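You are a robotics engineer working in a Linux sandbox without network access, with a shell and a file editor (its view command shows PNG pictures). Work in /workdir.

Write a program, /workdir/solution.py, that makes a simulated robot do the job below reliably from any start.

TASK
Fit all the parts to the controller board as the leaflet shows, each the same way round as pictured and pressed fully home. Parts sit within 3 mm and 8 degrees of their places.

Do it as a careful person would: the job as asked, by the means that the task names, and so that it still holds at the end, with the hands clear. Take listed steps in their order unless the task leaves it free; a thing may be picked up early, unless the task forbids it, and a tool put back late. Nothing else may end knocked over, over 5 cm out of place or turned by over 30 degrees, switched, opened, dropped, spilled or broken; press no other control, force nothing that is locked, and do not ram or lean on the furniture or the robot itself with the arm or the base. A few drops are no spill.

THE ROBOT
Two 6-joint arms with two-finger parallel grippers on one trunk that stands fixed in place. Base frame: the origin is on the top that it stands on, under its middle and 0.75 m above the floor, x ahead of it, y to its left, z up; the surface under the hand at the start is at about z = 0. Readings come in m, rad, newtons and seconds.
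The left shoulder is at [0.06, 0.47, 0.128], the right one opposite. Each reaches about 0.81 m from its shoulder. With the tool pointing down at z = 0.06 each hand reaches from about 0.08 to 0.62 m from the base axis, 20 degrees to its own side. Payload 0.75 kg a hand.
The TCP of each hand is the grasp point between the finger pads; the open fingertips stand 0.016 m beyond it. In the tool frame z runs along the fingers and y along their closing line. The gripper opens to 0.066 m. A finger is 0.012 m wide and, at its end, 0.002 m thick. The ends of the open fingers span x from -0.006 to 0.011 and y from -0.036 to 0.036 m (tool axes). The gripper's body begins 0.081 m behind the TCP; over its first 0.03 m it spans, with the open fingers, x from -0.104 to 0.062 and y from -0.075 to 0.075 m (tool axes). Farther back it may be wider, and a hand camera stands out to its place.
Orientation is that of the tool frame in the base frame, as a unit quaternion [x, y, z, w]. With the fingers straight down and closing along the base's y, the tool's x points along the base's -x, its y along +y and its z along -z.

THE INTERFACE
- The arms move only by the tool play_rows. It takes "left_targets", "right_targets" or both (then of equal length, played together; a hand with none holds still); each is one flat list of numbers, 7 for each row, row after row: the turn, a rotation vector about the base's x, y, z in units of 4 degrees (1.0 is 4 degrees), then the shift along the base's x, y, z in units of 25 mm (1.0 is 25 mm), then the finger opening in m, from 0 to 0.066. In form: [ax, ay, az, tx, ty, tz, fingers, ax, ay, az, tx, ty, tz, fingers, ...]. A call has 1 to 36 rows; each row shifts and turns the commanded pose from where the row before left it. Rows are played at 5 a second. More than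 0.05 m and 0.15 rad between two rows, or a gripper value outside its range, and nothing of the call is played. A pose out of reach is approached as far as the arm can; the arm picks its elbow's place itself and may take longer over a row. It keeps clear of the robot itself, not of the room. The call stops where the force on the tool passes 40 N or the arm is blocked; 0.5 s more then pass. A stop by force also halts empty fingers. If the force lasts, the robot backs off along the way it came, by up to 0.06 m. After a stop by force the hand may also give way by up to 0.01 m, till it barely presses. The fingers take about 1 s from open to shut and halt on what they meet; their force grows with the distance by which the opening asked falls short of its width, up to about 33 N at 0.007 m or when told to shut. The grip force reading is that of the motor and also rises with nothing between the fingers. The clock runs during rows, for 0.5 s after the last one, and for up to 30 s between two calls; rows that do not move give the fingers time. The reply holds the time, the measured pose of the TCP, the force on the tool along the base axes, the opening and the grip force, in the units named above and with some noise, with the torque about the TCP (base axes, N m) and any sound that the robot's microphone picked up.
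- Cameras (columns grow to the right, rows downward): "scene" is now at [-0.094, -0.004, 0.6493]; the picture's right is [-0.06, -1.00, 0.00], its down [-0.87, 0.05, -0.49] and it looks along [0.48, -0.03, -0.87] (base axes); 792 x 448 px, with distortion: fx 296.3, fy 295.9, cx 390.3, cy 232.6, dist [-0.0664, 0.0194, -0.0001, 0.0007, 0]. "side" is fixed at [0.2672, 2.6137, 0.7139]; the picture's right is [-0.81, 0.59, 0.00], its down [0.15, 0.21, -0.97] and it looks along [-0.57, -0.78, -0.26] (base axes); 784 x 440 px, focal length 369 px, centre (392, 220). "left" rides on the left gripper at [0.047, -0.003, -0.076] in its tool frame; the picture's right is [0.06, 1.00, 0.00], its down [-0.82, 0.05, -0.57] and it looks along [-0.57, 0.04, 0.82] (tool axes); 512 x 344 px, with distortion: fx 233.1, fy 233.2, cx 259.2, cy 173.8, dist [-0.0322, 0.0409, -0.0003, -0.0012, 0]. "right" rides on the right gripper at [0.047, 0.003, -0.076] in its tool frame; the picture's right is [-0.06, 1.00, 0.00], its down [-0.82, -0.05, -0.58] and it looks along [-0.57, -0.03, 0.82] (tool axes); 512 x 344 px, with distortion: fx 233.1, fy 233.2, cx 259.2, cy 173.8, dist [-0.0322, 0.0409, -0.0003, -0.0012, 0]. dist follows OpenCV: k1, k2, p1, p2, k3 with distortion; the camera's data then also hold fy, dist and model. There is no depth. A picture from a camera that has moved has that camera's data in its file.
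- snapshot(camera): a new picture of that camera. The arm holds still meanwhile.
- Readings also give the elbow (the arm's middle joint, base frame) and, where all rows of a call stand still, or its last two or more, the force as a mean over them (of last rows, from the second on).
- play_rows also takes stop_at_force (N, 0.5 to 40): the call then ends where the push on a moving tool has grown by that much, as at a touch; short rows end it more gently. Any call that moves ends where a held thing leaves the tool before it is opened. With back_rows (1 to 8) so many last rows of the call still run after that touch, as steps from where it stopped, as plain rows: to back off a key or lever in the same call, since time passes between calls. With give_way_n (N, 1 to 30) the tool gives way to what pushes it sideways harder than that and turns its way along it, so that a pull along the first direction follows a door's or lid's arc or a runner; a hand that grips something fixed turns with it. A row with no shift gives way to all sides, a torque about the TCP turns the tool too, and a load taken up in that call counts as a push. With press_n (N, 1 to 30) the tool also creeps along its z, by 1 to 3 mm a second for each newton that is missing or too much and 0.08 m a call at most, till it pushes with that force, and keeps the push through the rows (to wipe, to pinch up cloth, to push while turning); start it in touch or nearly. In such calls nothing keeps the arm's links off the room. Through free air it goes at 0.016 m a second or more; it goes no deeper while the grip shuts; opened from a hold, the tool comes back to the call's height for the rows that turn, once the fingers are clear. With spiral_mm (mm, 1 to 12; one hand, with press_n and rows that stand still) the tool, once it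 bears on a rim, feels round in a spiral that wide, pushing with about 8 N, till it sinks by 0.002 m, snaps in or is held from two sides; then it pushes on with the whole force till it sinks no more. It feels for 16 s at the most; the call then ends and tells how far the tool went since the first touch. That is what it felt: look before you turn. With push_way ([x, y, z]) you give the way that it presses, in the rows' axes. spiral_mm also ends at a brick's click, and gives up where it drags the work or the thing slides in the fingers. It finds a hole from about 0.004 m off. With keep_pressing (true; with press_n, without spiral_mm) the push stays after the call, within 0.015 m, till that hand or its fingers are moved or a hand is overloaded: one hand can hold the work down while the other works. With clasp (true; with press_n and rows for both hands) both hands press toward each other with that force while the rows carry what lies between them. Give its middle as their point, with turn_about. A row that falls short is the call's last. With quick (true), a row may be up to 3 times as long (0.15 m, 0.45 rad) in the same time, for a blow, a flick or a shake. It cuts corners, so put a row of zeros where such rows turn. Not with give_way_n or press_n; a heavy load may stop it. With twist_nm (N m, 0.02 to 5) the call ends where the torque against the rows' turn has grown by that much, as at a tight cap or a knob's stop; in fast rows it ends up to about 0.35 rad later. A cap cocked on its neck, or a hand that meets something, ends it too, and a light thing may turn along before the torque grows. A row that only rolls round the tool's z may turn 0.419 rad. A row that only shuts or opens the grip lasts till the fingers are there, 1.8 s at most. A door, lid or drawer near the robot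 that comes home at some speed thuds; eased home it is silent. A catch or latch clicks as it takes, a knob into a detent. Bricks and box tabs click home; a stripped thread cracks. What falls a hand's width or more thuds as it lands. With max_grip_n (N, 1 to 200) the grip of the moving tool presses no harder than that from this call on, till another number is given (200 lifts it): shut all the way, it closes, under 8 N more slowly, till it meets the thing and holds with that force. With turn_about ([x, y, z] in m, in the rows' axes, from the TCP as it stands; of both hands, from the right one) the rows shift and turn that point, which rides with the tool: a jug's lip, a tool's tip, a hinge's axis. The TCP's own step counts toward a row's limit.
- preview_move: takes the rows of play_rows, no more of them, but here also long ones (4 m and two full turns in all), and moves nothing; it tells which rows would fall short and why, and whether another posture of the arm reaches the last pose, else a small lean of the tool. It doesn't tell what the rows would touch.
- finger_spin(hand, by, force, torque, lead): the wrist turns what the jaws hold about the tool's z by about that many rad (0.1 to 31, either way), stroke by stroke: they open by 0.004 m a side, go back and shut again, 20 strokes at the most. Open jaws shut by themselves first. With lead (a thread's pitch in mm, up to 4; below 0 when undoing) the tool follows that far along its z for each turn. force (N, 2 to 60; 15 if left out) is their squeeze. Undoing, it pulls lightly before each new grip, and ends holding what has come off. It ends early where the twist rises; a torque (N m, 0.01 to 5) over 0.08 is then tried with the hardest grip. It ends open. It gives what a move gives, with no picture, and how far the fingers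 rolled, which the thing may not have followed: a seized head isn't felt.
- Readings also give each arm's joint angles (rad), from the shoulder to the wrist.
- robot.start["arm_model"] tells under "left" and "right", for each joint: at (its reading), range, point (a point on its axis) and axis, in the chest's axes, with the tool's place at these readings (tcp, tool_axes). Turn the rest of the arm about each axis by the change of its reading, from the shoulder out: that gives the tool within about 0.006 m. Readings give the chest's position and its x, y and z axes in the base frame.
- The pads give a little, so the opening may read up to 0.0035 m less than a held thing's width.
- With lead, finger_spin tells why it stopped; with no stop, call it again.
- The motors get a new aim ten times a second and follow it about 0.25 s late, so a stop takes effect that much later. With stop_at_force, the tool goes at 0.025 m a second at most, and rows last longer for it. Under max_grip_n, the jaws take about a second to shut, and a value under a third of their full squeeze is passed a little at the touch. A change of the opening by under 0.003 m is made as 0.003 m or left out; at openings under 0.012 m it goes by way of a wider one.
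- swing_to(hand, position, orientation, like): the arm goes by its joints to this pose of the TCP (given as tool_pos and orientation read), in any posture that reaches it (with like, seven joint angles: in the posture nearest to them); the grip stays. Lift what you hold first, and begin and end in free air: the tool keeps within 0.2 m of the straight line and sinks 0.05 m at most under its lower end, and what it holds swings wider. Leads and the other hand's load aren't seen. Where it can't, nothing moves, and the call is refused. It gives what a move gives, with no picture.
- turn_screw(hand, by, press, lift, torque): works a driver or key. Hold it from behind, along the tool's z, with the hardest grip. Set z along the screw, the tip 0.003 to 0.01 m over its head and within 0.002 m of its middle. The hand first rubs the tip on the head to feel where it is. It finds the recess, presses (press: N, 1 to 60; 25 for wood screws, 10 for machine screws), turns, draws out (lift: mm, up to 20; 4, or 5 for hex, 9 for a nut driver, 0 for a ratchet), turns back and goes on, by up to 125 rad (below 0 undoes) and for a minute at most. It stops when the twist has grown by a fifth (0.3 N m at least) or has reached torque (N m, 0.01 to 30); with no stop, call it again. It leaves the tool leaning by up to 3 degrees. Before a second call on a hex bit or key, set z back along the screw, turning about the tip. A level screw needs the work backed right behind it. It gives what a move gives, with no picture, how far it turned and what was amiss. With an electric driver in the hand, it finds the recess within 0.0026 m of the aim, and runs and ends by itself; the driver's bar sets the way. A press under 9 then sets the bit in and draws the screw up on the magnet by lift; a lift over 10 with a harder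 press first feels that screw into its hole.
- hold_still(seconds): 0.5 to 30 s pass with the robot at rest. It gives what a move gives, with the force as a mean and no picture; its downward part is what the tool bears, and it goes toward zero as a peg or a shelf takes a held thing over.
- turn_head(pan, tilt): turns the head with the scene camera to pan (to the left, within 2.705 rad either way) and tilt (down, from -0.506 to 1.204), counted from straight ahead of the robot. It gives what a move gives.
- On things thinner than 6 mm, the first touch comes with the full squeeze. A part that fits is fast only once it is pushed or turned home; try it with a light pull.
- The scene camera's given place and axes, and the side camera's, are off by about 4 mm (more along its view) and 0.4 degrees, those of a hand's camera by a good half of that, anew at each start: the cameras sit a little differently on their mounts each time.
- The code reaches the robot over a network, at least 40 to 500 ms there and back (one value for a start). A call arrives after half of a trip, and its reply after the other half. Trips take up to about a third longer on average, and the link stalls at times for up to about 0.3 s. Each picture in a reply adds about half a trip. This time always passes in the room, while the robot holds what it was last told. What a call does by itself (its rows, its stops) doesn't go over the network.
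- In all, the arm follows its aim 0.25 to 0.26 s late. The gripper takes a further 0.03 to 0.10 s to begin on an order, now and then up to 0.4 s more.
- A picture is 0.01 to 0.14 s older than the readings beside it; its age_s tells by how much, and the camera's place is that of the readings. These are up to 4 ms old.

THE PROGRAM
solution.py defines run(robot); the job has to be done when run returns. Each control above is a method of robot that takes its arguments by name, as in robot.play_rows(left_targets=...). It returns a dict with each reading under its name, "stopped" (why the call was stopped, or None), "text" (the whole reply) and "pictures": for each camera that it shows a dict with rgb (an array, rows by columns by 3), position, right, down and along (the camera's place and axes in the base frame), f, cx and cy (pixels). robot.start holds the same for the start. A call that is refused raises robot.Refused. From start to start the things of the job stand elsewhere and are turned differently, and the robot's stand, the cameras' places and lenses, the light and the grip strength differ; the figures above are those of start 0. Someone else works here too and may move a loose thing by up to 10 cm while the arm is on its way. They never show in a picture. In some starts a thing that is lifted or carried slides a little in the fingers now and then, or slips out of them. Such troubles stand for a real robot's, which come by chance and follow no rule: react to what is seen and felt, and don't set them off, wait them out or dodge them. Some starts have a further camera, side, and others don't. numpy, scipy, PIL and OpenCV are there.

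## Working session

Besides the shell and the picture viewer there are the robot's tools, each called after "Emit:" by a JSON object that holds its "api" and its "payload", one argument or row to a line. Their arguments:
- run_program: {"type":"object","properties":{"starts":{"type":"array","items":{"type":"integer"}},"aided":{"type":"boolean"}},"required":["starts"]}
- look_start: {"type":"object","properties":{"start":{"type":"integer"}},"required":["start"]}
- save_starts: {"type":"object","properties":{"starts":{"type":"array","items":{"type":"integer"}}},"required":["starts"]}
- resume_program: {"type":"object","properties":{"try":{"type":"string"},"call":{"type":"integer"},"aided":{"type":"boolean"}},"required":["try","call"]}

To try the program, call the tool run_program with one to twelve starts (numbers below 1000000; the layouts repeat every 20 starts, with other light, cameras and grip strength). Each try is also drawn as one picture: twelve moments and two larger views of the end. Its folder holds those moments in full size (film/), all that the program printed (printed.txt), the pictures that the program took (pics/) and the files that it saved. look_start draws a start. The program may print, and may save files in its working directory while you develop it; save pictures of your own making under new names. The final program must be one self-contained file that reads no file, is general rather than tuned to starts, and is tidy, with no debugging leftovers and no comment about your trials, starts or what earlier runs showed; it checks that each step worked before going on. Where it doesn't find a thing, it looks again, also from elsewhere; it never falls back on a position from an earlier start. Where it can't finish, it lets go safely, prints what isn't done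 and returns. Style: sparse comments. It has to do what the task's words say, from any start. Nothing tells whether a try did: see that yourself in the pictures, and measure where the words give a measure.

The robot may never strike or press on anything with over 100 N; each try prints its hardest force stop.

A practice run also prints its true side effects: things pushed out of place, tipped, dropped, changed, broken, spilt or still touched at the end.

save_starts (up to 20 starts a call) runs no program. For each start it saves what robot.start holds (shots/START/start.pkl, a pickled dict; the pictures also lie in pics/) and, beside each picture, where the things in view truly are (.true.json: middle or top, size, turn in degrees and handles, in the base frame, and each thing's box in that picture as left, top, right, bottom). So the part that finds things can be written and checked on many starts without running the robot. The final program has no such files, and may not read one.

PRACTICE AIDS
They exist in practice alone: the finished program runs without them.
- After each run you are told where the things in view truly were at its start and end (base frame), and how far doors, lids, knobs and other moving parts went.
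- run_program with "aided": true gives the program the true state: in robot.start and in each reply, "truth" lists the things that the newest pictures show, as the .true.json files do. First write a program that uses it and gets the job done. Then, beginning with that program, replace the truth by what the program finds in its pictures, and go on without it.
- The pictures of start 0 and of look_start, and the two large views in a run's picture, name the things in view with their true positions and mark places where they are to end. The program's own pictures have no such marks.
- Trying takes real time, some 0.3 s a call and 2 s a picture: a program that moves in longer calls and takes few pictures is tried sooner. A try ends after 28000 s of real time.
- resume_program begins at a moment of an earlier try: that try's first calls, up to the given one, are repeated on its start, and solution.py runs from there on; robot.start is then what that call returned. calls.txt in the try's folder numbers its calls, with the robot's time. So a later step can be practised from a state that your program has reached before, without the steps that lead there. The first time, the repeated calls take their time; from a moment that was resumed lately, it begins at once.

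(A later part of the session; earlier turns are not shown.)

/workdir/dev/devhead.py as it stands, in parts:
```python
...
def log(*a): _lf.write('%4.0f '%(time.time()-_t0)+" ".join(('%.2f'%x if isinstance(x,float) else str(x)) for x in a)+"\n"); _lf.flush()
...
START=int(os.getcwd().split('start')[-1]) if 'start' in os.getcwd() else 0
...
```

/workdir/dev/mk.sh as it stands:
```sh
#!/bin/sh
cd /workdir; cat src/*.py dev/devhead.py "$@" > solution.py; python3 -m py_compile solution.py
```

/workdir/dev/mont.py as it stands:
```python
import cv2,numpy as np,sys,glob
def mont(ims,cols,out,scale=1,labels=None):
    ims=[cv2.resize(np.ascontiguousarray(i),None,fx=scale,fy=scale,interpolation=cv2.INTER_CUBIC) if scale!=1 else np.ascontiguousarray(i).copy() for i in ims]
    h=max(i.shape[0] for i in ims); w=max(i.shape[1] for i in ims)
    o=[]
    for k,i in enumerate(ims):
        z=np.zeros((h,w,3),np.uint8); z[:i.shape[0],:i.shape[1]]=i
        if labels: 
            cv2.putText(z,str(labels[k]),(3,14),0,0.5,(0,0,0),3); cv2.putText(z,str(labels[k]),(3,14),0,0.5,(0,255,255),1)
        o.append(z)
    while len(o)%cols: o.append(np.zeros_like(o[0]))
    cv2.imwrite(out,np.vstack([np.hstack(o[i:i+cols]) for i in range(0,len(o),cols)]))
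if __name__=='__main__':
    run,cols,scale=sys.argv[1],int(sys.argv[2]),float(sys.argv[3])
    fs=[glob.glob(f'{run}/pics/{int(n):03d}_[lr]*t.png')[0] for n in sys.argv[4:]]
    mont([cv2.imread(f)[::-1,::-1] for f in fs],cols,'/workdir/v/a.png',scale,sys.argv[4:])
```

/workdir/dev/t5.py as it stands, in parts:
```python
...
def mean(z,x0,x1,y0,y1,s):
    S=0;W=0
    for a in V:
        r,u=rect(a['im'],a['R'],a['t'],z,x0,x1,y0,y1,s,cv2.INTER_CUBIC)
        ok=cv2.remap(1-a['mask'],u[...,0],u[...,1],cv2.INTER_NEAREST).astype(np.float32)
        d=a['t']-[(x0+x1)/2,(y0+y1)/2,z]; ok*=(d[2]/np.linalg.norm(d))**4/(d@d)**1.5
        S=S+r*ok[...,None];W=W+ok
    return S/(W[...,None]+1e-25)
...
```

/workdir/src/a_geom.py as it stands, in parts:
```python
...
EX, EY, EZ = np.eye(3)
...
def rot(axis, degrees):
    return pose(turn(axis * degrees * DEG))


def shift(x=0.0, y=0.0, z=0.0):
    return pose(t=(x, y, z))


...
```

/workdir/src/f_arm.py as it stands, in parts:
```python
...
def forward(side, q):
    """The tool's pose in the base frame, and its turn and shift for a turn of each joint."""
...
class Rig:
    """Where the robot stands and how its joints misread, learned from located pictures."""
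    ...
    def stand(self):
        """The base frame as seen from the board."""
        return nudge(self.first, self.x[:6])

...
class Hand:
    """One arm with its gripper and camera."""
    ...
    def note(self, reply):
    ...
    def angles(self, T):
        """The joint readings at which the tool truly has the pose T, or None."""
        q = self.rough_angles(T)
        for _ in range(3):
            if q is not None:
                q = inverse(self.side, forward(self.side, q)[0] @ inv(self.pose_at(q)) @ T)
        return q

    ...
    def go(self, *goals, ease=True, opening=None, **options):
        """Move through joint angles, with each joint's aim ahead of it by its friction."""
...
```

```bash
cd /workdir; cat src/j_job.py dev/devhead.py dev/exp_c.py dev/lib.py dev/dbg.py
```

```text
# ---------------------------------------------------------------- the job

class Job:
    def __init__(self, robot):
        self.rig = Rig()
        self.room = Room(self.rig)
        self.hands = [Hand(robot, self.rig, side) for side in SHOULDER]
        self.active = None

    # ------------------------------------------------------------ getting about

    def raised(self, hand, T, height):
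        """Joint angles for T lifted till the fingertips are that high, and drawn in as far as the reach needs."""
        tip = apply(T, TIP)
        rise, inward = max(0, height - tip[2]), unit((apply(self.rig.stand, SHOULDER[hand.side]) - tip) * (1, 1, 0))
        for share in (0.1, 0.4, 1.0):
            q = hand.angles(shift(*rise * (EZ + share * inward)) @ T)
            if q is not None and (joint_leeway(q) > 0.2 or rise == 0):
                return q
        return None

    def travel(self, hand, T, opening=None, load=None):
        """Up, across and down to a pose; load is the part in the hand and its pose in the tool's frame."""
        for other in self.hands:
            if other is self.active and other is not hand:
                self.park(other)
        self.active, goal, tool = hand, hand.angles(T), hand.tool
        if goal is None:
            raise Trouble("out of reach")
        obstacles = Obstacles(self.room, load and load[0])
        corners = load and apply(load[1], load[0].shape.centre + load[0].shape.size / 2 * CORNERS)
        width, routes = max(hand.width, opening or 0), []
        for height in (0, 65, 90, 120, 160, 210):
            a, b = self.raised(hand, tool, height), self.raised(hand, T, height)
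            if a is not None and b is not None:
                free = min(obstacles.leeway(hand.pose_at(q), width, hand.side, q, corners, 8)
                           for q in [a] + between(hand.side, a, b))
                routes.append((min(free, 1), -height, a, b))
                if free >= 1:
                    break
        free, height, a, b = max(routes, key=lambda route: route[:2])
        log('    travel', hand.side, 'free', float(free), 'height', -height, 'q', goal)  # dev
        if free < 0.15:
            raise Trouble("no free way")
        stops = [q for q, end in ((a, hand.q), (b, goal)) if np.abs(q - end).max() > 0.01]
        hand.go(*stops, goal, ease=False, opening=opening)
        if hand.stopped:
            raise Trouble(hand.stopped)

    def park(self, hand):
        self.active = None
        self.travel(hand, self.rig.stand @ shift(215, 0.72 * SHOULDER[hand.side][1], 170) @ rot(EY, 180))
        self.active = None

    def lift(self, hand, dz, **options):
        q = self.raised(hand, hand.tool, apply(hand.tool, TIP)[2] + dz)
        hand.go(hand.near(lifted(hand.tool, 8)), *([] if q is None else [q]), ease=False, **options)

    def look(self, hand, load=None):
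        if load:
            load[0].T = hand.tool @ load[1]
        view = hand.look(self.room.bodies(), [0] + self.room.on_board())
        if load:
            load[0].T = hand.tool @ load[1]
        return view

    def find_board(self, view, reaches=(4, 3, 2, 2)):
        """The board can slide on the mat, so it is placed anew in each picture that matters."""
        room = self.room
        fit = Fit([view], room.bodies(), room.on_board(), room.board,
                  stiffness(np.array([0.05, 0.05, 2]), np.array([3, 3, 0.1])), reaches)
        if fit.quality > 0.3 and fit.support > 25:
            room.move_board(shift(*fit.T[:2, 3]) @ rot(EZ, heading(fit.T[:3, 0])))
        return fit

    # ------------------------------------------------------------ handling

    def pick(self, hand, part, grasp):
        """Take a part and return its pose in the tool's frame."""
        room = self.room
        self.travel(hand, lifted(grasp.at(part.T, room), 30), grasp.opening)
        view, before = self.look(hand), part.middle
        fit = refine(room, part, [view])
        log('   seen', fit.quality, 'kit', view.fit.quality, 'moved', apply(fit.T, part.shape.centre) - before, vs_truth(part, fit.T))  # dev
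        show(tag('pick'), view, room, part, fit.T)  # dev
        if fit.quality < 0.25:
            raise Trouble("isn't where it was")
        part.T = fit.T
        T = grasp.at(part.T, room)
        hand.go(hand.near(lifted(T, 11)))
        hand.reach(T, 1.2, 1.3, 1.5)
        hand.grip(0)
        log('   gripped', float(hand.width), 'of', grasp.width, 'miss', hand.miss(T) * S6)  # dev
        if not -3.5 < hand.width - grasp.width < 3:
            hand.grip(grasp.opening)
            self.lift(hand, 35)
            raise Trouble("wasn't caught")
        G = inv(hand.tool) @ part.T
        axis, middle = grasp.sign * G[:3, grasp.axis], apply(G, HOLDS[part.name][grasp.axis][0])
        G = shift(middle[0], 0, middle[2]) @ pose(turn(np.cross(axis, EY))) @ shift(*-middle) @ G
        self.lift(hand, 30)
        return G

    def in_hand(self, hand, part, G, view):
        """The held part's pose in the tool's frame, as this picture has it."""
        tool = hand.tool
        tip, axes = tool @ shift(*TIP), tool[:3, :3]
        steady = fit_part(self.room, part, [view], tool @ G,
                          stiffness(np.array([0.3, 0.3, 0.4]), np.array([0.5, 0.3, 0.4]), axes), (3, 2, 2), tip)
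        slid = fit_part(self.room, part, [view], tool @ G,
                        stiffness(np.array([1, 10, 1]), np.array([4, 0.4, 4]), axes), (12, 9, 6, 4, 3, 2, 2), tip)
        fit = slid if slid.support > 1.3 * steady.support else steady
        log('   in hand', steady.quality, gap(inv(tool) @ steady.T, G) * S6, 'slid', slid.quality, gap(inv(tool) @ slid.T, G) * S6, vs_truth(part, fit.T))  # dev
        show(tag('hand'), view, self.room, part, fit.T)  # dev
        part.T = fit.T
        return inv(tool) @ fit.T

    def put_down(self, hand, part, G, goal, grasp):
        self.travel(hand, lifted(goal, 25) @ inv(G), load=(part, G))
        G = self.in_hand(hand, part, G, self.look(hand, (part, G)))
        hand.go(hand.near(lifted(goal, 9) @ inv(G)))
        hand.reach(lifted(goal, -1.2) @ inv(G), 4, 1.7, 2)
        part.T = laid_flat(self.room, part.name, hand.tool @ G)
        hand.grip(grasp.opening + 2)
        self.lift(hand, 38)
        view = self.look(hand)
        fit = refine(self.room, part, [view])
        log('   put', fit.quality, 'moved', gap(fit.T, part.T) * S6, vs_truth(part, fit.T))  # dev
        show(tag('put'), view, self.room, part, fit.T)  # dev
        if fit.quality < 0.25:
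            raise Trouble("fell over")
        part.T = fit.T

    def insert(self, hand, part, G, goal, grasp):
        room, pins = self.room, -part.shape.low[2]
        place = inv(room.board) @ goal
        self.travel(hand, lifted(goal, pins + 22) @ inv(G), load=(part, G))
        for height in (pins + 8, pins + 2.5):
            hand.go(hand.near(lifted(room.board @ place, height) @ inv(G)))
            view = self.look(hand, (part, G))
            self.find_board(view)
            G = self.in_hand(hand, part, G, view)
            log('   hover', gap(part.T, room.board @ place) * S6, 'board', gap(room.board, np.eye(4)) * S6)  # dev
        hand.reach(lifted(room.board @ place, pins + 1) @ inv(G), 0.5, 1.2, 0.8)
        goal = room.board @ place
        off = lambda: gap(hand.tool @ G, goal) * S6
        log('   start', off())  # dev
        seat_test(self, hand, part, G, goal, grasp, off, pins)  # dev

import pickle,time,os
_lf=open("log.txt","w"); _t0=time.time()
np.set_printoptions(precision=1,suppress=True,linewidth=200)
def log(*a): _lf.write('%4.0f '%(time.time()-_t0)+" ".join(('%.2f'%x if isinstance(x,float) else str(x)) for x in a)+"\n"); _lf.flush()
S6=np.array([57.3]*3+[1]*3); ROBOT=None
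class Spy:
    def __init__(s,r): s.r=r; s.start=r.start; s.Refused=r.Refused; s.n=0; s.all=[]; s.now=[]; s.t=0; s.see(r.start)
    def see(s,r):
        s.last=r; s.t=r.get('time',s.t)
        if r.get('truth') and r.get('pictures'): s.now=r['truth']; s.all=r['truth']+s.all[:300]
    def __getattr__(s,name):
        def f(**k):
            r=getattr(s.r,name)(**k); s.n+=1; s.see(r)
            if r.get('stopped') or text(r): log('      call',s.n,name,'STOP %s'%r['stopped'] if r.get('stopped') else '',*text(r))
            return r
        return f
def text(r): return [l[:150] for l in r.get('text','').split('\n') if l and not l.startswith(('left_','right_','chest','head','time','truth','right joints','left joints'))] if 'time' in r else []
def overlay(v,bodies,chosen,s=2,crop=None,gamma=.8):
    im=(255*(cv2.resize(v.rgb,None,fx=s,fy=s,interpolation=cv2.INTER_CUBIC).clip(0,255)/255)**gamma).astype(np.uint8)[...,::-1].copy()
    if chosen:
        E=Edges(v,bodies,chosen,learn=True,most=1500)
        if E.count:
            tg,w=E.match(E.P,2); uv=v.project(E.P); w=w*np.exp(-(tg-np.sum(uv*E.normal,1))**2)
            for i,u in enumerate(uv): cv2.circle(im,tuple(((u+.5)*s*16-8).astype(int)),10,(0,255,255) if w[i]>.15 else (255,0,255),-1,cv2.LINE_AA,4)
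    if crop is not None:
        u=(v.project(np.array(crop[0],float))+.5)*s; im=cv2.getRectSubPix(im,(int(crop[1]*s),)*2,tuple(map(float,np.clip(u,0,[im.shape[1]-1,im.shape[0]-1]))))
    return im[::-1,::-1]
def tag(t): return '%03d_%s'%(ROBOT.n,t)
def show(tag,v,room,part,T,size=120,s=2.5):
    B=room.bodies(); k=room.number(part) if part in room.parts else len(B); B[k:k+1]=[(part.shape,T)]
    os.makedirs('dbg',exist_ok=True); cv2.imwrite(f'dbg/{tag}.jpg',overlay(v,B,[k],s,(apply(T,part.shape.centre),size)))
START=int(os.getcwd().split('start')[-1]) if 'start' in os.getcwd() else 0
LABEL={'processor':'processor module','driver':'driver module','relay':'plug-in relay','red fuse':'blade fuse','blue fuse':'blade fuse','terminal':'terminal plug','power':'power plug','knob':'speed knob'}
def to_kit(c):
    k=[np.array(t['centre'][:2])*1000 for t in ROBOT.start['truth'] if t['name']=='controller kit board'][0]
    return np.array([-(c[1]*1000-k[1]),c[0]*1000-k[0]+.9,c[2]*1000])
def truth_of(name,near):
    c=[t for t in ROBOT.now if t['name']==LABEL.get(name,name)]
    return min(c,key=lambda t:norm(to_kit(t['centre'])[:2]-np.array(near[:2]))) if c else None
def vs_truth(part,T):
    m=apply(T,part.shape.centre); t=truth_of(part.name,m)
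    if t is None: return ''
    return '| err %s yaw %.0f/%d tilt %.0f/%d'%(m-to_kit(t['centre']),heading(T[:3,0]),wrap(t['yaw']+90),np.arccos(T[2,2].clip(-1,1))/DEG,t['tilt'])
def truth_parts(job):
    seen=[]
    for t in ROBOT.all:
        c=to_kit(t['centre']); n={v:k for k,v in LABEL.items()}.get(t['name'])
        if 'leaflet' in t['name']: job.room.leaflet=shift(c[0],c[1])@rot(EZ,t['yaw']+90)@shift(0,-96)@SHEET_LEAN
        if n and not any(norm(c-p.middle)<8 for p in job.room.parts):
            R=rot(EZ,t['yaw']+90)@(rot(EY,t['tilt']) if n=='power' else rot(EX,t['tilt']))
            job.room.parts.append(Part(n,shift(*c)@R@shift(*-SHAPES[n].centre)))
def calibrate(job,sides):
    for h in job.hands:
        if h.side not in sides: h.go(h.angles(job.rig.stand@shift(215,.72*SHOULDER[h.side][1],170)@rot(EY,180)),ease=False)
    for h in job.hands[::-1]:
        if h.side not in sides: continue
        s=1 if h.side=='right' else -1
        if len(sides)==2 and s==1: o=job.hands[0]; o.go(o.angles(job.rig.stand@shift(215,340,170)@rot(EY,180)),ease=False)
        if job.active: job.park(job.active)
        for p,yaw,lean in[((70*s,-30,190),0,-10),((90*s,-20,130),40*s,-10),((80*s,-20,90),-50*s,10),((80*s,-110,100),10*s,35),((220*s,-20,110),0,-10)]:
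            h.go(h.angles(hand_pose(p,yaw,lean)),ease=False); v=job.look(h)
            if not v.located: log('cal failed',h.side,v.fit.quality)
        job.active=h
def run(robot):
    import traceback
    global ROBOT
    ROBOT=Spy(robot)
    try: main(ROBOT)
    except Exception: log(traceback.format_exc()[-1500:])
    log('END calls',ROBOT.n,'t',ROBOT.t)
def seat_test(job,hand,part,G,goal,grasp,off,pins):
    hand.heard=''
    hand.go(hand.near(lifted(goal,pins-4.5)@inv(G))); log('   plain',off(),hand.force)
    inward=unit((apply(job.rig.stand,SHOULDER[hand.side])-goal[:3,3])*(1,1,0))
    if off()[5]>pins-2.2:
        way=job.rig.stand[:3,:3].T@unit(-EZ+.3*inward)
        hand.play([hand.q+hand.lag]*3,press_n=10,spiral_mm=4,push_way=way.tolist()); log('   spiral',off(),hand.force,ROBOT.t)
    v=job.look(hand,(part,G)); job.find_board(v); job.in_hand(hand,part,G,v)
    hand.grip(grasp.opening-2); job.lift(hand,30)
    v=job.look(hand); job.find_board(v); f=fit_part(job.room,part,[v],part.T,stiffness(3,2),(5,3,2,2)); part.T=f.T
    log('   released',f.quality,gap(f.T,goal)*S6,vs_truth(part,f.T),'board',gap(job.room.board,np.eye(4))*S6); show(tag('rel'),v,job.room,part,f.T)
    if 'snap' not in hand.heard and gap(f.T,goal)[5]<pins-1:
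        top=apply(f.T,[0,0,part.shape.high[2]]); R=hand.tool
        T=lifted(goal@Grasp(part.name,grasp.axis,grasp.sign,0).tool,0); T=shift(*(top-apply(T,TIP)))@T
        hand.go(hand.near(lifted(T,20)),opening=0); hand.go(hand.near(lifted(T,6))); hand.reach(lifted(T,1),.8,1.5); hand.go(hand.near(lifted(T,-2))); log('   touch',hand.miss(T)*S6,hand.force)
        for F in(8,14,20,26,32):
            hand.lean_on(top,[F-4,F,F]); hand.lag=hand.lag*1; log('   press',F,hand.miss(T)*S6,hand.force)
            y=-hand.slopes(top)[5]/hand.SPRING; hand.play([hand.q+hand.lag-F*y*t for t in(.5,1)])
            if 'snap' in hand.heard: break
        job.lift(hand,30,opening=25)
        v=job.look(hand); job.find_board(v); f=fit_part(job.room,part,[v],goal,stiffness(3,2),(5,3,2,2)); part.T=f.T
        log('   pressed',f.quality,gap(f.T,goal)*S6,vs_truth(part,f.T),'board',gap(job.room.board,np.eye(4))*S6); show(tag('home'),v,job.room,part,f.T)
def main(robot):
    job=Job(robot); sides,todo=TODO[START%20]; calibrate(job,sides); truth_parts(job)
    for k,near in todo:
        place=PLACES[k]; part=min([p for p in job.room.parts if not p.place],key=lambda p:norm(p.middle[:2]-near)); part.name=place[0]; part.shape=SHAPES[place[0]]
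        for i in range(5):
            try:
                pl=Plan(job.room,[h for h in job.hands if h.side in sides],part,place); log('PLAN',place,part.middle,'cost',float(pl.cost),Plan.key(pl.hand,pl.grasp),pl.final,pl.goal[:3,3],'call',robot.n)
                if pl.cost==np.inf: break
                G=job.pick(pl.hand,part,pl.grasp)
                if pl.final: job.insert(pl.hand,part,G,pl.goal,pl.grasp); part.place=place; break
                job.put_down(pl.hand,part,G,pl.goal,pl.grasp)
            except Trouble as e: log('TROUBLE',e); break
TODO={5:(['right'],[(3,(41,93)),(4,(252,-22))]),3:(['right'],[(10,(326,73)),(11,(278,91))]),18:(['left'],[(1,(-170,8)),(6,(-131,22))])}
import sys,pickle,glob,time,json; sys.path.insert(0,'/workdir/dev')
for f in sorted(glob.glob('/workdir/src/*.py')): exec(compile(open(f).read(),f,'exec'))
from mont import mont
np.set_printoptions(precision=2,suppress=True,linewidth=170)
def tp(r,h): return pose(Rotation.from_quat(r[h+'_orientation']).as_matrix(),np.array(r[h+'_tool_pos'])*1000)
def overlay(v,bodies,chosen,s=2,crop=None,mask=False,gamma=1):
    im=(255*(cv2.resize(v.rgb,None,fx=s,fy=s,interpolation=cv2.INTER_CUBIC).clip(0,255)/255)**gamma).astype(np.uint8)[...,::-1].copy()
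    if mask: im[cv2.resize(v.clear,None,fx=s,fy=s,interpolation=cv2.INTER_NEAREST)==0,2]=160
    if chosen:
        E=Edges(v,bodies,chosen,learn=True,most=3000)
        if E.count:
            tg,w=E.match(E.P,2); uv=v.project(E.P); w=w*np.exp(-(tg-np.sum(uv*E.normal,1))**2)
            for i,u in enumerate(uv): cv2.circle(im,tuple(((u+.5)*s*16-8).astype(int)),12,(0,255,255) if w[i]>.15 else (255,0,255),-1,cv2.LINE_AA,4)
    if crop is not None:
        u=(v.project(np.array(crop[0],float))+.5)*s; im=cv2.getRectSubPix(im,(int(crop[1]*s),)*2,tuple(map(float,u)))
    return im[::-1,::-1]
FM=pickle.load(open('/workdir/dev/finger.pkl','rb'))[3]
def replay(run,pics,verbose=True,opening=66):
    """pics: list of (hand,picture); returns located views"""
    st={h:json.load(open(f'{run}/pics/000_{h}.json')) for h in FM}
    for h in st: st[h]['rgb']=cv2.imread(f'{run}/pics/000_{h}.png')[...,::-1]
    mount={h:measure_mount([(View(st[h]),66)],FM[h]) for h in FM}
    rig=Rig(); out=[]; B=[(KIT,np.eye(4))]; n={h:0 for h in FM}
    for h,p in pics:
        t0=time.time(); v=View(p); hide_fingers(v,mount[h],opening); R=v.read@inv(FM[h]); q=inverse(h,R)
        T,_=rig.model(h,q); C=rig.doubt(h,q); T0=T; v.T=T@mount[h]
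        sd=np.sqrt(np.diag(C)); px=233*(norm(sd[:3])+norm(sd[3:])/150)
        if px>30: G=find_kit(v); T=G@T; v.T=T@mount[h]; f=locate(v,B,[0],T,stiffness(4,25),14)
        else: f=locate(v,B,[0],T,np.linalg.inv(C),int(px*1.3))
        ok=f.quality>.35 and f.support>40
        if ok: rig.learn(h,q,f.T,f.information)
        if verbose: print(h,'px %.1f q %.2f sup %.0f n %d'%(px,f.quality,f.support,f.count),gap(f.T,T0)*[57,57,57,1,1,1],'%.2fs'%(time.time()-t0),'' if ok else 'REJ')
        v.fit,v.q,v.h,v.ok,v.mount=f,q,h,ok,mount[h]; out.append(v)
    return out,rig
def jq(r,h):
    a=r[h+'_joint angles']; s=1 if h=='right' else -1; return np.array([s*a[0],a[1],a[3],s*a[4],a[5],s*a[6]])
def fineq(r,h):
    q0=jq(r,h); T,J=forward(h,q0); W=np.array([1/.001]*3+[10]*3)**2
    return q0+np.linalg.solve((J.T*W)@J+np.eye(6)/.0006**2,(J.T*W)@gap(tp(r,h),T))
def torque(r,h,q):
    J=forward(h,q)[1]; return -(J[:3].T@np.array(r[h+'_ft_torque'])+J[3:].T@np.array(r[h+'_force'])/1000)
def plot(x,ys,title='',size=(300,240),line=False):
    W,H=size; im=np.full((H,W,3),255,np.uint8); x=np.asarray(x,float); ys=np.atleast_2d(np.asarray(ys,float))
    x0,x1,y0,y1=x.min(),x.max()+1e-9,ys.min(),ys.max()+1e-9
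    X=lambda a:35+(a-x0)/(x1-x0)*(W-42); Y=lambda a:H-18-(a-y0)/(y1-y0)*(H-38)
    if y0<0<y1: cv2.line(im,(35,int(Y(0))),(W,int(Y(0))),(200,200,200))
    if x0<0<x1: cv2.line(im,(int(X(0)),18),(int(X(0)),H-18),(200,200,200))
    for y,c in zip(ys,[(200,0,0),(0,0,220),(0,150,0),(0,140,200),(150,0,150),(0,0,0)]):
        P=np.c_[X(x),Y(y)].astype(int)
        for i,p in enumerate(P): cv2.circle(im,tuple(p),2,c if line or len(ys)>1 else (255-i*255//len(P),0,i*255//len(P)),-1)
        if line: cv2.polylines(im,[P.astype(np.int32)],False,c,1,cv2.LINE_AA)
    for t,p in[(title,(35,12)),('%.3g'%y1,(0,28)),('%.3g'%y0,(0,H-20)),('%.3g'%x0,(35,H-4)),('%.3g'%x1,(W-40,H-4))]: cv2.putText(im,t,p,0,.4,(0,0,0),1,cv2.LINE_AA)
    return im
import sys,glob,cv2; sys.path.insert(0,'/workdir/dev')
from mont import mont
run=sorted(glob.glob('/workdir/runs/*'+sys.argv[1]+'*'))[-1]; fs=[f for p in sys.argv[3:] for f in sorted(glob.glob(f'{run}/dbg/{p}.jpg'))]
mont([cv2.imread(f) for f in fs],int(sys.argv[2]),'/workdir/v/a.png',1,[f.split('/')[-1][:-4] for f in fs])
```

```bash
cd /workdir; cat dev/layouts.py; python3 dev/layouts.py; ls runs | tr '\n' ' '; ls shots
```

```text
import json,glob,numpy as np
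SH={'processor module':'P','driver module':'D','plug-in relay':'R','blade fuse':'F','terminal plug':'T','power plug':'W','speed knob':'K'}
for s in range(20):
    t=json.load(open(f'/workdir/shots/{s}/pics/000_scene.true.json'))
    if not isinstance(t,list): t=t['things']
    kit=[x for x in t if x['name']=='controller kit board'][0]
    o=[]
    for x in t:
        if x['name'] not in SH: continue
        X=-(x['centre'][1]-kit['centre'][1])*1000; Y=(x['centre'][0]-kit['centre'][0])*1000
        o.append('%s(%d,%d,z%d,t%d)'%(SH[x['name']],X,Y,x['centre'][2]*1000,x['tilt']))
    print(s,kit['centre'][1],' '.join(o))
0 -0.07 P(-321,-49,z8,t180) D(134,66,z14,t95) D(-305,38,z12,t180) D(-228,125,z12,t180) R(123,6,z14,t90) R(258,74,z14,t90) F(-242,-13,z8,t90) F(-146,-9,z8,t90) T(320,18,z7,t90) T(304,73,z7,t90) T(198,-9,z13,t90) W(198,66,z12,t90) K(146,-100,z14,t0)
1 -0.07 P(-236,81,z14,t0) D(-194,-4,z14,t95) D(150,23,z14,t95) D(-262,21,z14,t95) R(-5,94,z14,t90) R(283,-42,z14,t90) F(-302,26,z2,t90) F(-296,88,z5,t107) T(109,96,z13,t90) T(124,-45,z13,t90) T(316,-24,z7,t90) W(307,68,z6,t90) K(125,-104,z14,t0)
2 -0.07 P(-330,20,z8,t0) D(-140,100,z14,t95) D(-325,-48,z8,t95) D(-21,128,z12,t180) R(-138,10,z14,t90) R(142,-45,z14,t90) F(-308,-15,z2,t90) F(-276,80,z8,t90) T(261,-23,z13,t90) T(168,97,z13,t90) T(172,38,z13,t90) W(131,65,z12,t90) K(178,-81,z14,t0)
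3 0.03 P(-313,48,z8,t0) D(-134,19,z14,t95) D(-333,-11,z12,t180) D(-321,97,z10,t94) R(134,72,z14,t90) R(-72,93,z14,t90) F(-170,-21,z8,t90) F(-227,91,z8,t90) T(212,83,z13,t90) T(325,73,z7,t90) T(134,-11,z13,t90) W(278,90,z12,t90) K(-107,-102,z14,t0)
4 -0.07 P(-199,94,z14,t0) D(-211,46,z14,t95) D(-131,20,z14,t95) D(-341,-29,z12,t180) R(127,52,z14,t90) R(59,97,z14,t90) F(-122,-47,z8,t90) F(-283,-44,z8,t90) T(218,-27,z13,t90) T(308,86,z7,t90) T(206,32,z13,t90) W(262,8,z12,t90)
5 -0.07 P(133,-16,z14,t0) D(41,93,z14,t95) D(-129,9,z14,t95) D(-310,25,z12,t180) R(252,-22,z14,t90) R(192,-5,z14,t90) F(-319,53,z2,t90) F(-329,-27,z2,t90) T(305,71,z7,t90) T(262,22,z13,t90) T(164,92,z13,t90) W(327,17,z6,t90)
6 -0.07 P(-242,99,z14,t0) D(-186,-23,z14,t95) D(-311,71,z8,t95) D(-298,-42,z10,t75) R(275,-49,z14,t90) R(285,-4,z14,t90) F(-160,90,z8,t90) F(-176,35,z8,t90) T(263,54,z13,t90) T(303,69,z8,t95) T(161,90,z13,t90) W(234,88,z12,t90)
7 -0.07 P(-323,-30,z8,t180) D(-313,-74,z12,t180) D(142,-24,z14,t95) D(-199,-48,z14,t95) R(283,93,z14,t90) R(270,-15,z14,t90) F(-99,97,z8,t90) F(-206,57,z8,t90) T(43,93,z13,t90) T(186,83,z13,t90) T(316,-43,z7,t90) W(125,88,z12,t90)
8 -0.07 P(-328,64,z8,t0) D(-137,12,z14,t95) D(-108,94,z14,t95) D(-301,-14,z10,t83) R(201,64,z14,t90) R(283,69,z14,t90) F(-193,-12,z8,t90) F(-129,56,z8,t90) T(205,-21,z13,t90) T(322,-42,z7,t90) T(139,-14,z13,t90) W(264,-36,z12,t90) K(-59,-99,z14,t0)
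9 0.03 P(-265,1,z16,t8) D(-199,2,z14,t95) D(-325,21,z12,t180) D(-127,45,z14,t95) R(150,93,z14,t90) R(280,-8,z14,t90) F(-333,94,z2,t90) T(334,-14,z7,t90) T(325,83,z7,t90) T(-120,97,z13,t90) W(123,27,z12,t90)
10 -0.07 P(-133,-11,z14,t0) D(-320,61,z10,t94) D(-170,-45,z22,t0) D(-321,7,z12,t180) R(261,-53,z14,t90) R(200,18,z14,t90) F(-121,30,z8,t90) F(-220,49,z8,t90) T(269,28,z13,t90) T(137,60,z13,t90) T(213,-26,z13,t90) W(314,78,z6,t90)
11 -0.02 P(-136,98,z14,t0) D(-331,40,z12,t180) D(-40,98,z14,t95) R(212,95,z14,t90) R(131,-27,z14,t90) F(-263,4,z8,t90) F(-201,95,z8,t90) T(288,37,z13,t90) T(263,-44,z13,t90) T(192,-13,z13,t90) W(176,30,z12,t90)
12 0.03 P(-170,62,z18,t0) D(-359,-10,z12,t180) D(-275,44,z14,t95) D(-192,28,z14,t95) R(8,98,z14,t90) R(269,-54,z14,t90) F(-331,76,z2,t90) F(-127,94,z8,t90) T(-130,-42,z13,t90) T(281,1,z13,t90) T(324,-3,z7,t90) W(213,-55,z12,t90) K(23,-118,z8,t0)
13 -0.02 P(-156,98,z14,t0) D(-95,93,z14,t95) D(-126,20,z14,t95) D(-313,-59,z12,t180) R(256,65,z14,t90) R(96,101,z14,t90) F(-245,-22,z8,t90) F(-283,98,z8,t90) T(161,25,z13,t90) T(323,91,z7,t90) W(331,9,z6,t90)
14 0.03 P(-322,-41,z8,t180) D(-178,92,z14,t95) D(-281,49,z14,t95) D(-225,-15,z14,t95) R(261,19,z14,t90) R(152,97,z14,t90) F(-201,-33,z8,t90) F(-316,53,z2,t90) T(204,88,z13,t90) T(304,-24,z8,t95) T(313,43,z7,t90) W(132,-23,z12,t90)
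15 -0.07 P(-272,6,z14,t0) D(-180,-47,z23,t3) D(-227,79,z14,t95) D(-321,52,z8,t95) R(324,-2,z8,t90) R(133,13,z14,t90) F(-126,56,z8,t90) F(-121,-25,z8,t90) T(168,83,z13,t90) T(330,-50,z7,t90) W(297,44,z6,t90)
16 -0.02 P(-328,-70,z8,t180) D(-208,7,z14,t95) D(-313,56,z12,t180) D(-7,91,z14,t95) R(273,63,z14,t90) R(326,99,z8,t90) F(-139,95,z8,t90) F(-221,91,z8,t90) T(192,-11,z13,t90) T(305,-51,z7,t90) T(139,22,z13,t90) W(261,-9,z12,t90) K(173,-102,z14,t0)
17 0.03 P(-225,41,z16,t15) D(-285,-23,z14,t95) D(-316,33,z10,t120) D(-349,74,z12,t180) R(326,-8,z8,t90) F(-140,8,z8,t90) F(-53,86,z8,t90) T(149,-30,z13,t90) T(258,-35,z13,t90) W(300,40,z6,t90)
18 0.03 P(-264,53,z14,t0) D(-170,8,z22,t0) D(-350,81,z12,t180) D(-204,-4,z14,t95) R(127,27,z14,t90) R(209,86,z14,t90) F(-131,22,z8,t90) F(-147,91,z8,t90) T(12,89,z13,t90) T(286,72,z13,t90) T(277,-17,z13,t90) W(323,-30,z6,t90) K(168,-98,z14,t0)
19 -0.07 P(-315,65,z8,t0) D(-209,-6,z14,t95) D(-212,32,z14,t95) D(-210,89,z14,t95) R(-89,98,z14,t90) R(285,73,z14,t90) F(-330,-29,z2,t90) F(-159,98,z8,t90) T(313,-38,z7,t90) T(138,46,z13,t90) T(272,34,z13,t90) W(331,63,z6,t90) K(161,-121,z8,t90)
002_start0 003_start1 003_start5 003_start6 004_start5 004_start7 005_start6 006_start6 007_start6 008_start5 008_start7 009_start5 010_start0 010_start1 010_start10 010_start2 010_start3 010_start4 010_start8 010_start9 011_start25 011_start45 011_start5 011_start65 012_start5 013_start5 014_start25 014_start65 015_start9 016_start18 016_start3 016_start5 0
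1
10
11
12
13
14
15
16
17
18
19
2
3
4
5
6
7
8
9
```

View /workdir/start0/pics/000_scene.png

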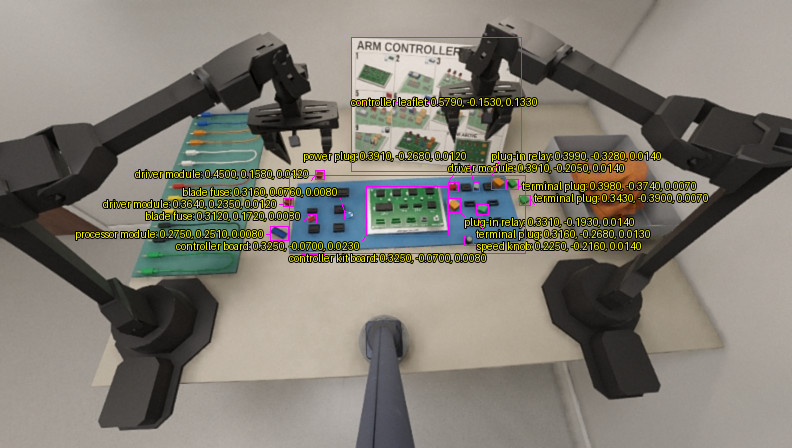

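```bash
cd /workdir; cat dev/exp_survey.py; cat dev/mont.py; cat runs/016_start5/log.txt | cut -c1-220 | head -120
```

```text
SURVEY=[((40,-10,190),0,-15),((50,30,120),35,-12),((60,-30,110),-50,10),((30,-120,90),15,25),((150,-60,110),-20,-20),((170,60,120),0,-15),((280,70,120),-15,-12),((290,-20,120),10,-20),((260,-110,100),45,5),((200,-30,100),-70,15)]
def run(robot):
    robot=Spy(robot); rig=Rig(); H={s:Hand(robot,rig,s) for s in('left','right')}; out=[]
    park=lambda s: rig.stand@shift(200,340*s,170)@rot(EY,180)
    H['left'].go(park(1),step=45)
    for side,s in(('right',1),('left',-1)):
        h=H[side]
        for (x,y,z),yaw,lean in SURVEY:
            T=hand_pose((x*s,y,z),yaw*s,lean); q=h.angles(T)
            if q is None: log('unreachable',x,y,z); continue
            h.go(T,step=45); v=h.look(K0); log(side,'q %.2f sup %.0f'%(v.fit.quality,v.fit.support),v.located,h.drift*S6,'miss',gap(h.tool,T)*S6,q)
            out.append((side,robot.last['pictures'][side],v.T,h.mount,h.width,h.q,v.located,robot.now))
        if s==1: h.go(park(-1),step=45)
    pickle.dump((out,rig.__dict__),open('survey.pkl','wb'))
import cv2,numpy as np,sys,glob
def mont(ims,cols,out,scale=1,labels=None):
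    ims=[cv2.resize(np.ascontiguousarray(i),None,fx=scale,fy=scale,interpolation=cv2.INTER_CUBIC) if scale!=1 else np.ascontiguousarray(i).copy() for i in ims]
    h=max(i.shape[0] for i in ims); w=max(i.shape[1] for i in ims)
    o=[]
    for k,i in enumerate(ims):
        z=np.zeros((h,w,3),np.uint8); z[:i.shape[0],:i.shape[1]]=i
        if labels: 
            cv2.putText(z,str(labels[k]),(3,14),0,0.5,(0,0,0),3); cv2.putText(z,str(labels[k]),(3,14),0,0.5,(0,255,255),1)
        o.append(z)
    while len(o)%cols: o.append(np.zeros_like(o[0]))
    cv2.imwrite(out,np.vstack([np.hstack(o[i:i+cols]) for i in range(0,len(o),cols)]))
if __name__=='__main__':
    run,cols,scale=sys.argv[1],int(sys.argv[2]),float(sys.argv[3])
    fs=[glob.glob(f'{run}/pics/{int(n):03d}_[lr]*t.png')[0] for n in sys.argv[4:]]
    mont([cv2.imread(f)[::-1,::-1] for f in fs],cols,'/workdir/v/a.png',scale,sys.argv[4:])
  27 PLAN ('driver', 22, 43.1) [42.  94.9 14. ] cost 2.11 ('right', 0, 1, -90) False [  98.5 -147.2    7.8] call 11
  27     travel right free 1.00 height 0 q [ 0.8  0.5  1.4 -0.1  1.2 -2.7]
  36    seen 0.47 kit 0.49 moved [ 0.2  0.4 -0.6] | err [ 0.2  0.4 -0.6] yaw 22/22 tilt 95/95
  41       reach [-0.1 -0.1 -0.1  0.2 -0.2 -0. ]
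  43    gripped 19.20 of 20.20 miss [ 0.2  0.1  0.2 -0.5  0.5 -0.6]
  46     travel right free 1.00 height 65 q [ 1.3  0.   2.2 -0.1  0.8 -2.4]
  51    in hand 0.53 [ 0.1  0.3 -0.3  0.5 -0.2 -0.1] slid 0.55 [ 0.3  0.8 -0.5  0.8 -0.2 -0.6] | err [ 0.  -0.8  0.3] yaw 30/30 tilt 96/96
  58       reach [-0.  -0.   0.1 -0.2 -1.9  1.6]
  63    put 0.59 moved [-0.  -0.   0.2 -1.4 -1.2  0.2] | err [-0.3 -0.9 -0.5] yaw 30/30 tilt 95/95
  66 PLAN ('driver', 22, 43.1) [  99.7 -155.     7.5] cost 1.14 ('right', 0, -1, -42) False [ 101.4 -152.     6. ] call 24
  67     travel right free 1.00 height 65 q [ 1.7  0.   2.6 -1.5  0.8  2.4]
  78    seen 0.64 kit 0.54 moved [ 0.7 -0.7  0.5] | err [ 0.5 -1.6  0.1] yaw 30/30 tilt 95/95
  83       reach [-0.  -0.1  0.1  0.5 -0.3 -0.3]
  84    gripped 19.20 of 20.20 miss [-0.1  0.2  0.2 -0.5 -0.6 -0.6]
  86     travel right free 1.00 height 65 q [ 1.6 -0.   2.5 -1.3  0.7 -1. ]
  97    in hand 0.52 [-0.  -0.   0.2  0.4 -0.   0. ] slid 0.52 [-0.1  0.4  0.5  0.6 -0.1 -0.2] | err [ 0.9 -0.5  0.4] yaw -150/-150 tilt 1/1
 103       reach [ 0.3 -0.1  0.4 -0.8 -0.3  1.8]
 104       reach [ 0.4  0.2  0.4 -1.5 -0.   1.8]
 107       reach [ 0.3  0.2  0.2 -1.5  0.   1.7]
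 110    put 0.53 moved [ 0.   0.1  0.2 -1.1 -1.  -0.1] | err [ 0.8 -0.9 -0.5] yaw -150/-150 tilt 0/0
 111 PLAN ('driver', 22, 43.1) [  98.8 -153.    11.5] cost -0.03 ('right', 0, 1, 0) True [22.  43.1 30.8] call 40
 111     travel right free 1.00 height 65 q [ 1.2  0.1  2.1 -0.1  1.   0.7]
 119    seen 0.44 kit 0.58 moved [-0.6  0.1  0.2] | err [ 0.3 -0.8 -0.3] yaw -150/-150 tilt 0/0
 124       reach [ 0.  -0.   0.   1.  -0.5 -0.3]
 125    gripped 19.20 of 20.20 miss [ 0.1  0.2 -0.   0.9 -0.5 -1.2]
 127     travel right free 1.00 height 65 q [ 0.9  0.5  1.3 -0.   1.3 -2.3]
 141    in hand 0.45 [ 0.1  0.1 -0.2  0.  -0.1 -0.4] slid 0.50 [ 0.1  3.6 -0.6  0.3 -0.1 -0.1] | err [-0.1  0.2  0.6] yaw 1/1 tilt 0/0
 141    hover [-0.1 -0.1  0.6 -1.1 -1.  14.3] board [0. 0. 0. 0. 0. 0.]
 146    in hand 0.47 [ 0.1  0.1 -0.   0.1 -0.  -0.3] slid 0.50 [-0.1  3.5 -0.3  0.1 -0.   0.5] | err [0.2 0.6 0.6] yaw 0/1 tilt 1/1
 147    hover [0.5 0.2 0.2 1.2 0.4 9.2] board [0. 0. 0. 0. 0. 0.]
 151       reach [ 0.   0.1 -0.2  1.4  1.  -0.2]
 154       reach [-0.1 -0.3 -0.2  0.6  0.8 -0.4]
 158       reach [-0.3 -0.3 -0.   0.2  0.8 -0.4]
 158    start [-0.3 -0.3 -0.   0.2  0.8  6.6]
 161    plain [ 0.2  0.3  0.1 -1.   1.3  6.1] [-4.5  4.8 12.4]
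 186       call 56 play_rows STOP stopped in row 3 (right hand): it sank and bears again, or is held from two sides; the commanded pose is now the measured one the right tool went since the first touch: [-0.0011, -0.003,
 186    spiral [ 0.9  1.1  0.2  1.6  0.5 -0.3] [ 2.8 -2.  -0.7] 137.20
 187    in hand 0.41 [ 0.1  0.1 -0.2  0.1  0.  -0.3] slid 0.57 [ 0.9  4.6 -0.1  0.7 -0.1 -0.6] | err [ 0.4 -0.3 -0.5] yaw 0/0 tilt 6/3
 193    released 0.56 [3.1 2.2 0.1 0.4 0.2 1.2] | err [0.6 0.1 0.5] yaw 0/0 tilt 4/3 board [0. 0. 0. 0. 0. 0.]
 197 PLAN ('relay', 66, 43.1) [252.  -21.1  14. ] cost 1.77 ('right', 0, -1, -48) False [ 102.5 -152.     8.1] call 60
 197     travel right free 1.00 height 65 q [ 0.1  0.1  2.2  0.6  1.2 -2.4]
 205    seen 0.70 kit 0.59 moved [ 1.1  0.  -0.2] | err [ 1.1  0.  -0.2] yaw 120/120 tilt 90/90
 209       reach [-0.   0.1  0.   0.4  0.2  1. ]
 210    gripped 18.80 of 19.90 miss [-0.2  0.2 -0.   0.2  0.   0.2]
 213     travel right free 1.00 height 120 q [ 1.7 -0.   2.6 -1.4  0.8 -0.9]
 221    in hand 0.56 [-0.  -0.3  0.   1.  -0.1 -0.6] slid 0.63 [-0.1 -0.3 -0.1  1.5  0.  -1.7] | err [ 0.7 -0.4  0.8] yaw -150/-150 tilt 1/1
 227       reach [ 0.3  0.   0.3 -0.7 -0.8  1.5]
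 230    put 0.55 moved [-0.  -0.  -0.  -1.6 -0.9  0.2] | err [ 0.3 -0.5  0.2] yaw -150/-150 tilt 0/0
 230 PLAN ('relay', 66, 43.1) [ 100.3 -153.6   16.2] cost -0.03 ('right', 1, 1, 0) True [66.  43.2 32.4] call 73
 230     travel right free 1.00 height 65 q [ 1.2  0.   2.1 -0.1  1.  -0.9]
 235    seen 0.46 kit 0.41 moved [-0.4  0.4 -0.2] | err [-0.1 -0.1 -0. ] yaw -149/-150 tilt 0/0
 239       reach [-0.  -0.   0.1  0.1 -0.5  2.3]
 241       reach [-0.   0.1  0.1  0.1 -0.2 -1.3]
 242    gripped 14.90 of 15.50 miss [ 0.   0.1  0.2  0.2 -0.3 -1.6]
 244     travel right free 1.00 height 90 q [ 0.8  0.4  1.5 -0.   1.2  2.4]
 261    in hand 0.44 [-0.1 -0.   0.   1.1 -0.2  0.3] slid 0.46 [-0.4 -0.9  0.1  1.3 -0.1 -0.4] | err [ 0.2  0.5 -0.2] yaw 0/0 tilt 1/0
 262    hover [-0.2 -0.6  0.1 -0.6 -0.8 14.5] board [ 0.   0.   0.2  0.  -0.1  0. ]
 268    in hand 0.43 [-0.1 -0.   0.   0.   0.  -0. ] slid 0.45 [-0.5 -0.2  0.   0.1  0.1 -0.2] | err [0.5 0.3 0. ] yaw 0/0 tilt 0/0
 268    hover [ 0.1 -0.4  0.1 -0.3 -1.1 10.7] board [ 0.   0.   0.2  0.  -0.1  0. ]
 272       reach [-0.1  0.3 -0.2  0.5  1.2 -1.2]
 275       reach [ 0.1 -0.1 -0.3 -0.5  0.9  1. ]
 278       reach [-0.3 -0.4  0.3  1.2 -1.3 -1.3]
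 278    start [-0.3 -0.4  0.3  1.2 -1.4  7.8]
 282    plain [ 0.   0.2  0.3 -0.6 -0.2  7.1] [-1.3  2.3  8.1]
 309       call 91 play_rows STOP stopped in row 3 (right hand): it sank and bears again, or is held from two sides; the commanded pose is now the measured one the right tool went since the first touch: [0.0001, -0.0027,
 309    spiral [ 1.9  2.4 -0.1  1.1  0.9  3.4] [ 3.  -2.   0.5] 221.00
 311    in hand 0.51 [-0.  -0.   0.   0.  -0.  -0.1] slid 0.52 [-0.1 -0.3  0.1  0.1 -0.  -0.3] | err [ 0.1 -0.3 -0.5] yaw 0/0 tilt 3/3
 316    released 0.59 [0.8 2.9 0.  0.8 0.3 5. ] | err [0.  0.6 0.3] yaw 0/0 tilt 3/3 board [ 0.   0.   0.2  0.  -0.   0. ]
 321       reach [ 0.2  0.1  0.1  0.4 -0.1 -0.7]
 324    touch [ 0.2  0.2 -0.2 -1.2  0.2 -0.1] [ 4.4 -3.6  3.3]
 326    press 8 [ 0.3  0.6 -0.3 -1.7  1.5 -0.3] [ 3.7 -3.4 11.8]
 331    press 14 [-0.3  0.5 -0.4 -1.4  0.2 -1.3] [ 3.5 -3.2 15.3]
 336       call 104 play_rows  heard: snap
 336    press 20 [-0.9  0.3 -0.4 -1.4 -1.9 -5. ] [-0.4  0.9 18.6]
 341    pressed 0.59 [-0.8 -0.1 -0.8  0.4 -0.5 -0. ] | err [ 0.3 -0.   0.3] yaw -1/0 tilt 1/1 board [ 0.   0.   0.2  0.  -0.   0. ]
 342 END calls 107 t 240.80
```

```bash
cd /workdir; cat > dev/exp_r.py <<'EOF'
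def main(robot):
    np.set_printoptions(precision=2,suppress=True,linewidth=200)
    rig=Rig(); h=Hand(robot,rig,'right')
    h.go(h.angles(rig.stand@shift(330,-90 if START==5 else -20,110)@rot(EY,180)))
    def rows(L,**k):
        r=robot.play_rows(right_targets=np.ravel([[0,0,0,*(np.array(d)/25),.066] for d in L]).tolist(),**k); h.note(r)
        return forward('right',h.q)[0][:3,3]
    def series(name,L,n=8,**k):
        P=np.array([rows(L,**k) for i in range(n+1)])[1:]
        log(name,'mean',P.mean(0),'sd',P.std(0),'\n   ',(P-P.mean(0)).T[0],'\n   ',(P-P.mean(0)).T[1],'\n   ',(P-P.mean(0)).T[2])
    Z=[0,0,0]
    series('zero',[Z])
    cyc=[[0,0,8],[3,3,4],[-3,-3,0],[0,0,-4],[0,0,-4],[0,0,-4]]
    series('cycle',cyc)
    series('cycle+zeros',cyc+[Z]*4)
    slow=[[0,0,8],[3,3,4],[-3,-3,0],[0,0,-4],[0,0,-3],[0,0,-2],[0,0,-1],[0,0,-1],[0,0,-.5],[0,0,-.5]]
    series('slow',slow)
    series('stop',cyc,stop_at_force=30)
    series('vertical',[[0,0,8],[0,0,4],[0,0,-4],[0,0,-4],[0,0,-4]])
    series('tiny',[[0,0,.1],[0,0,-.1]])
    series('give',cyc,give_way_n=30)
EOF
dev/mk.sh dev/exp_r.py
```

```text
(no output)
```

Emit:
{"api": "run_program", "payload": {
  "starts": [5,3],
  "aided": true
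}}

```text
start 5: the program ran to its end; ended at 135 s after 73 calls; force stops 0; side effects: none; picture: runs/017_start5/film.png
truly, at the start (base frame, m): processor module middle [0.309, -0.203, 0.014], turned -10.0 degrees; driver module middle [0.419, -0.112, 0.014], turned -68.0 degrees; driver module middle [0.334, 0.059, 0.014], turned -135.0 degrees; driver module middle [0.351, 0.24, 0.012], turned 42.0 degrees; plug-in relay middle [0.303, -0.322, 0.014], turned 30.0 degrees; plug-in relay middle [0.32, -0.262, 0.014], turned 45.0 degrees; blade fuse middle [0.379, 0.249, 0.002], turned -168.0 degrees; blade fuse middle [0.298, 0.259, 0.002], turned 103.0 degrees; terminal plug middle [0.396, -0.375, 0.007], turned 142.0 degrees; terminal plug middle [0.348, -0.332, 0.013], turned 167.0 degrees; terminal plug middle [0.418, -0.235, 0.013], turned -101.0 degrees; power plug middle [0.342, -0.397, 0.006], turned 161.0 degrees; controller board middle [0.325, -0.07, 0.023], turned -90.0 degrees; controller kit board middle [0.325, -0.07, 0.008], turned -90.0 degrees; controller leaflet middle [0.617, -0.066, 0.133], turned -89.0 degrees; test lead middle [0.372, 0.438, 0.009]
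truly, at the end (base frame, m): processor module middle [0.309, -0.203, 0.014], turned -10.0 degrees; driver module middle [0.419, -0.112, 0.014], turned -68.0 degrees; driver module middle [0.334, 0.059, 0.014], turned -135.0 degrees; driver module middle [0.351, 0.24, 0.012], turned 42.0 degrees; plug-in relay middle [0.32, -0.262, 0.014], turned 45.0 degrees; blade fuse middle [0.379, 0.249, 0.002], turned -168.0 degrees; blade fuse middle [0.298, 0.259, 0.002], turned 103.0 degrees; terminal plug middle [0.418, -0.235, 0.013], turned -101.0 degrees; controller board middle [0.325, -0.07, 0.023], turned -90.0 degrees; controller kit board middle [0.325, -0.07, 0.008], turned -90.0 degrees; controller leaflet middle [0.617, -0.066, 0.133], turned -89.0 degrees; turntable kit board middle [0.365, -0.07, -0.207], turned -90.0 degrees; test lead middle [0.372, 0.438, 0.009]; test lead middle [0.288, 0.437, 0.009]; test lead middle [0.456, 0.438, 0.009]; test lead middle [0.204, 0.437, 0.009]

start 3: the program ran to its end; ended at 138 s after 73 calls; force stops 0; side effects: none; picture: runs/017_start3/film.png
truly, at the start (base frame, m): processor module middle [0.374, 0.343, 0.008], turned 58.0 degrees; driver module middle [0.345, 0.164, 0.014], turned -113.0 degrees; driver module middle [0.314, 0.364, 0.012], turned -149.0 degrees; driver module middle [0.423, 0.352, 0.01], turned 120.0 degrees; plug-in relay middle [0.397, -0.104, 0.014], turned 39.0 degrees; plug-in relay middle [0.419, 0.102, 0.014], turned 17.0 degrees; blade fuse middle [0.304, 0.2, 0.008], turned 66.0 degrees; blade fuse middle [0.417, 0.257, 0.008], turned 56.0 degrees; terminal plug middle [0.409, -0.182, 0.013], turned -78.0 degrees; terminal plug middle [0.398, -0.296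, 0.007], turned 178.0 degrees; terminal plug middle [0.314, -0.104, 0.013], turned 77.0 degrees; power plug middle [0.416, -0.248, 0.012], turned 52.0 degrees; speed knob middle [0.223, 0.137, 0.014], turned -88.0 degrees; controller board middle [0.325, 0.03, 0.023], turned -90.0 degrees; controller kit board middle [0.325, 0.03, 0.008], turned -90.0 degrees; controller leaflet middle [0.586, -0.035, 0.133], turned -88.0 degrees
truly, at the end (base frame, m): processor module middle [0.374, 0.343, 0.008], turned 58.0 degrees; driver module middle [0.345, 0.164, 0.014], turned -113.0 degrees; driver module middle [0.314, 0.364, 0.012], turned -149.0 degrees; driver module middle [0.423, 0.352, 0.01], turned 120.0 degrees; plug-in relay middle [0.397, -0.104, 0.014], turned 39.0 degrees; plug-in relay middle [0.419, 0.102, 0.014], turned 17.0 degrees; blade fuse middle [0.304, 0.2, 0.008], turned 66.0 degrees; blade fuse middle [0.417, 0.257, 0.008], turned 56.0 degrees; terminal plug middle [0.409, -0.182, 0.013], turned -78.0 degrees; terminal plug middle [0.398, -0.296, 0.007], turned 178.0 degrees; terminal plug middle [0.314, -0.104, 0.013], turned 77.0 degrees; power plug middle [0.416, -0.248, 0.012], turned 52.0 degrees; speed knob middle [0.223, 0.137, 0.014], turned -88.0 degrees; controller board middle [0.325, 0.03, 0.023], turned -90.0 degrees; controller kit board middle [0.325, 0.03, 0.008], turned -90.0 degrees; controller leaflet middle [0.586, -0.035, 0.133], turned -88.0 degrees
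```

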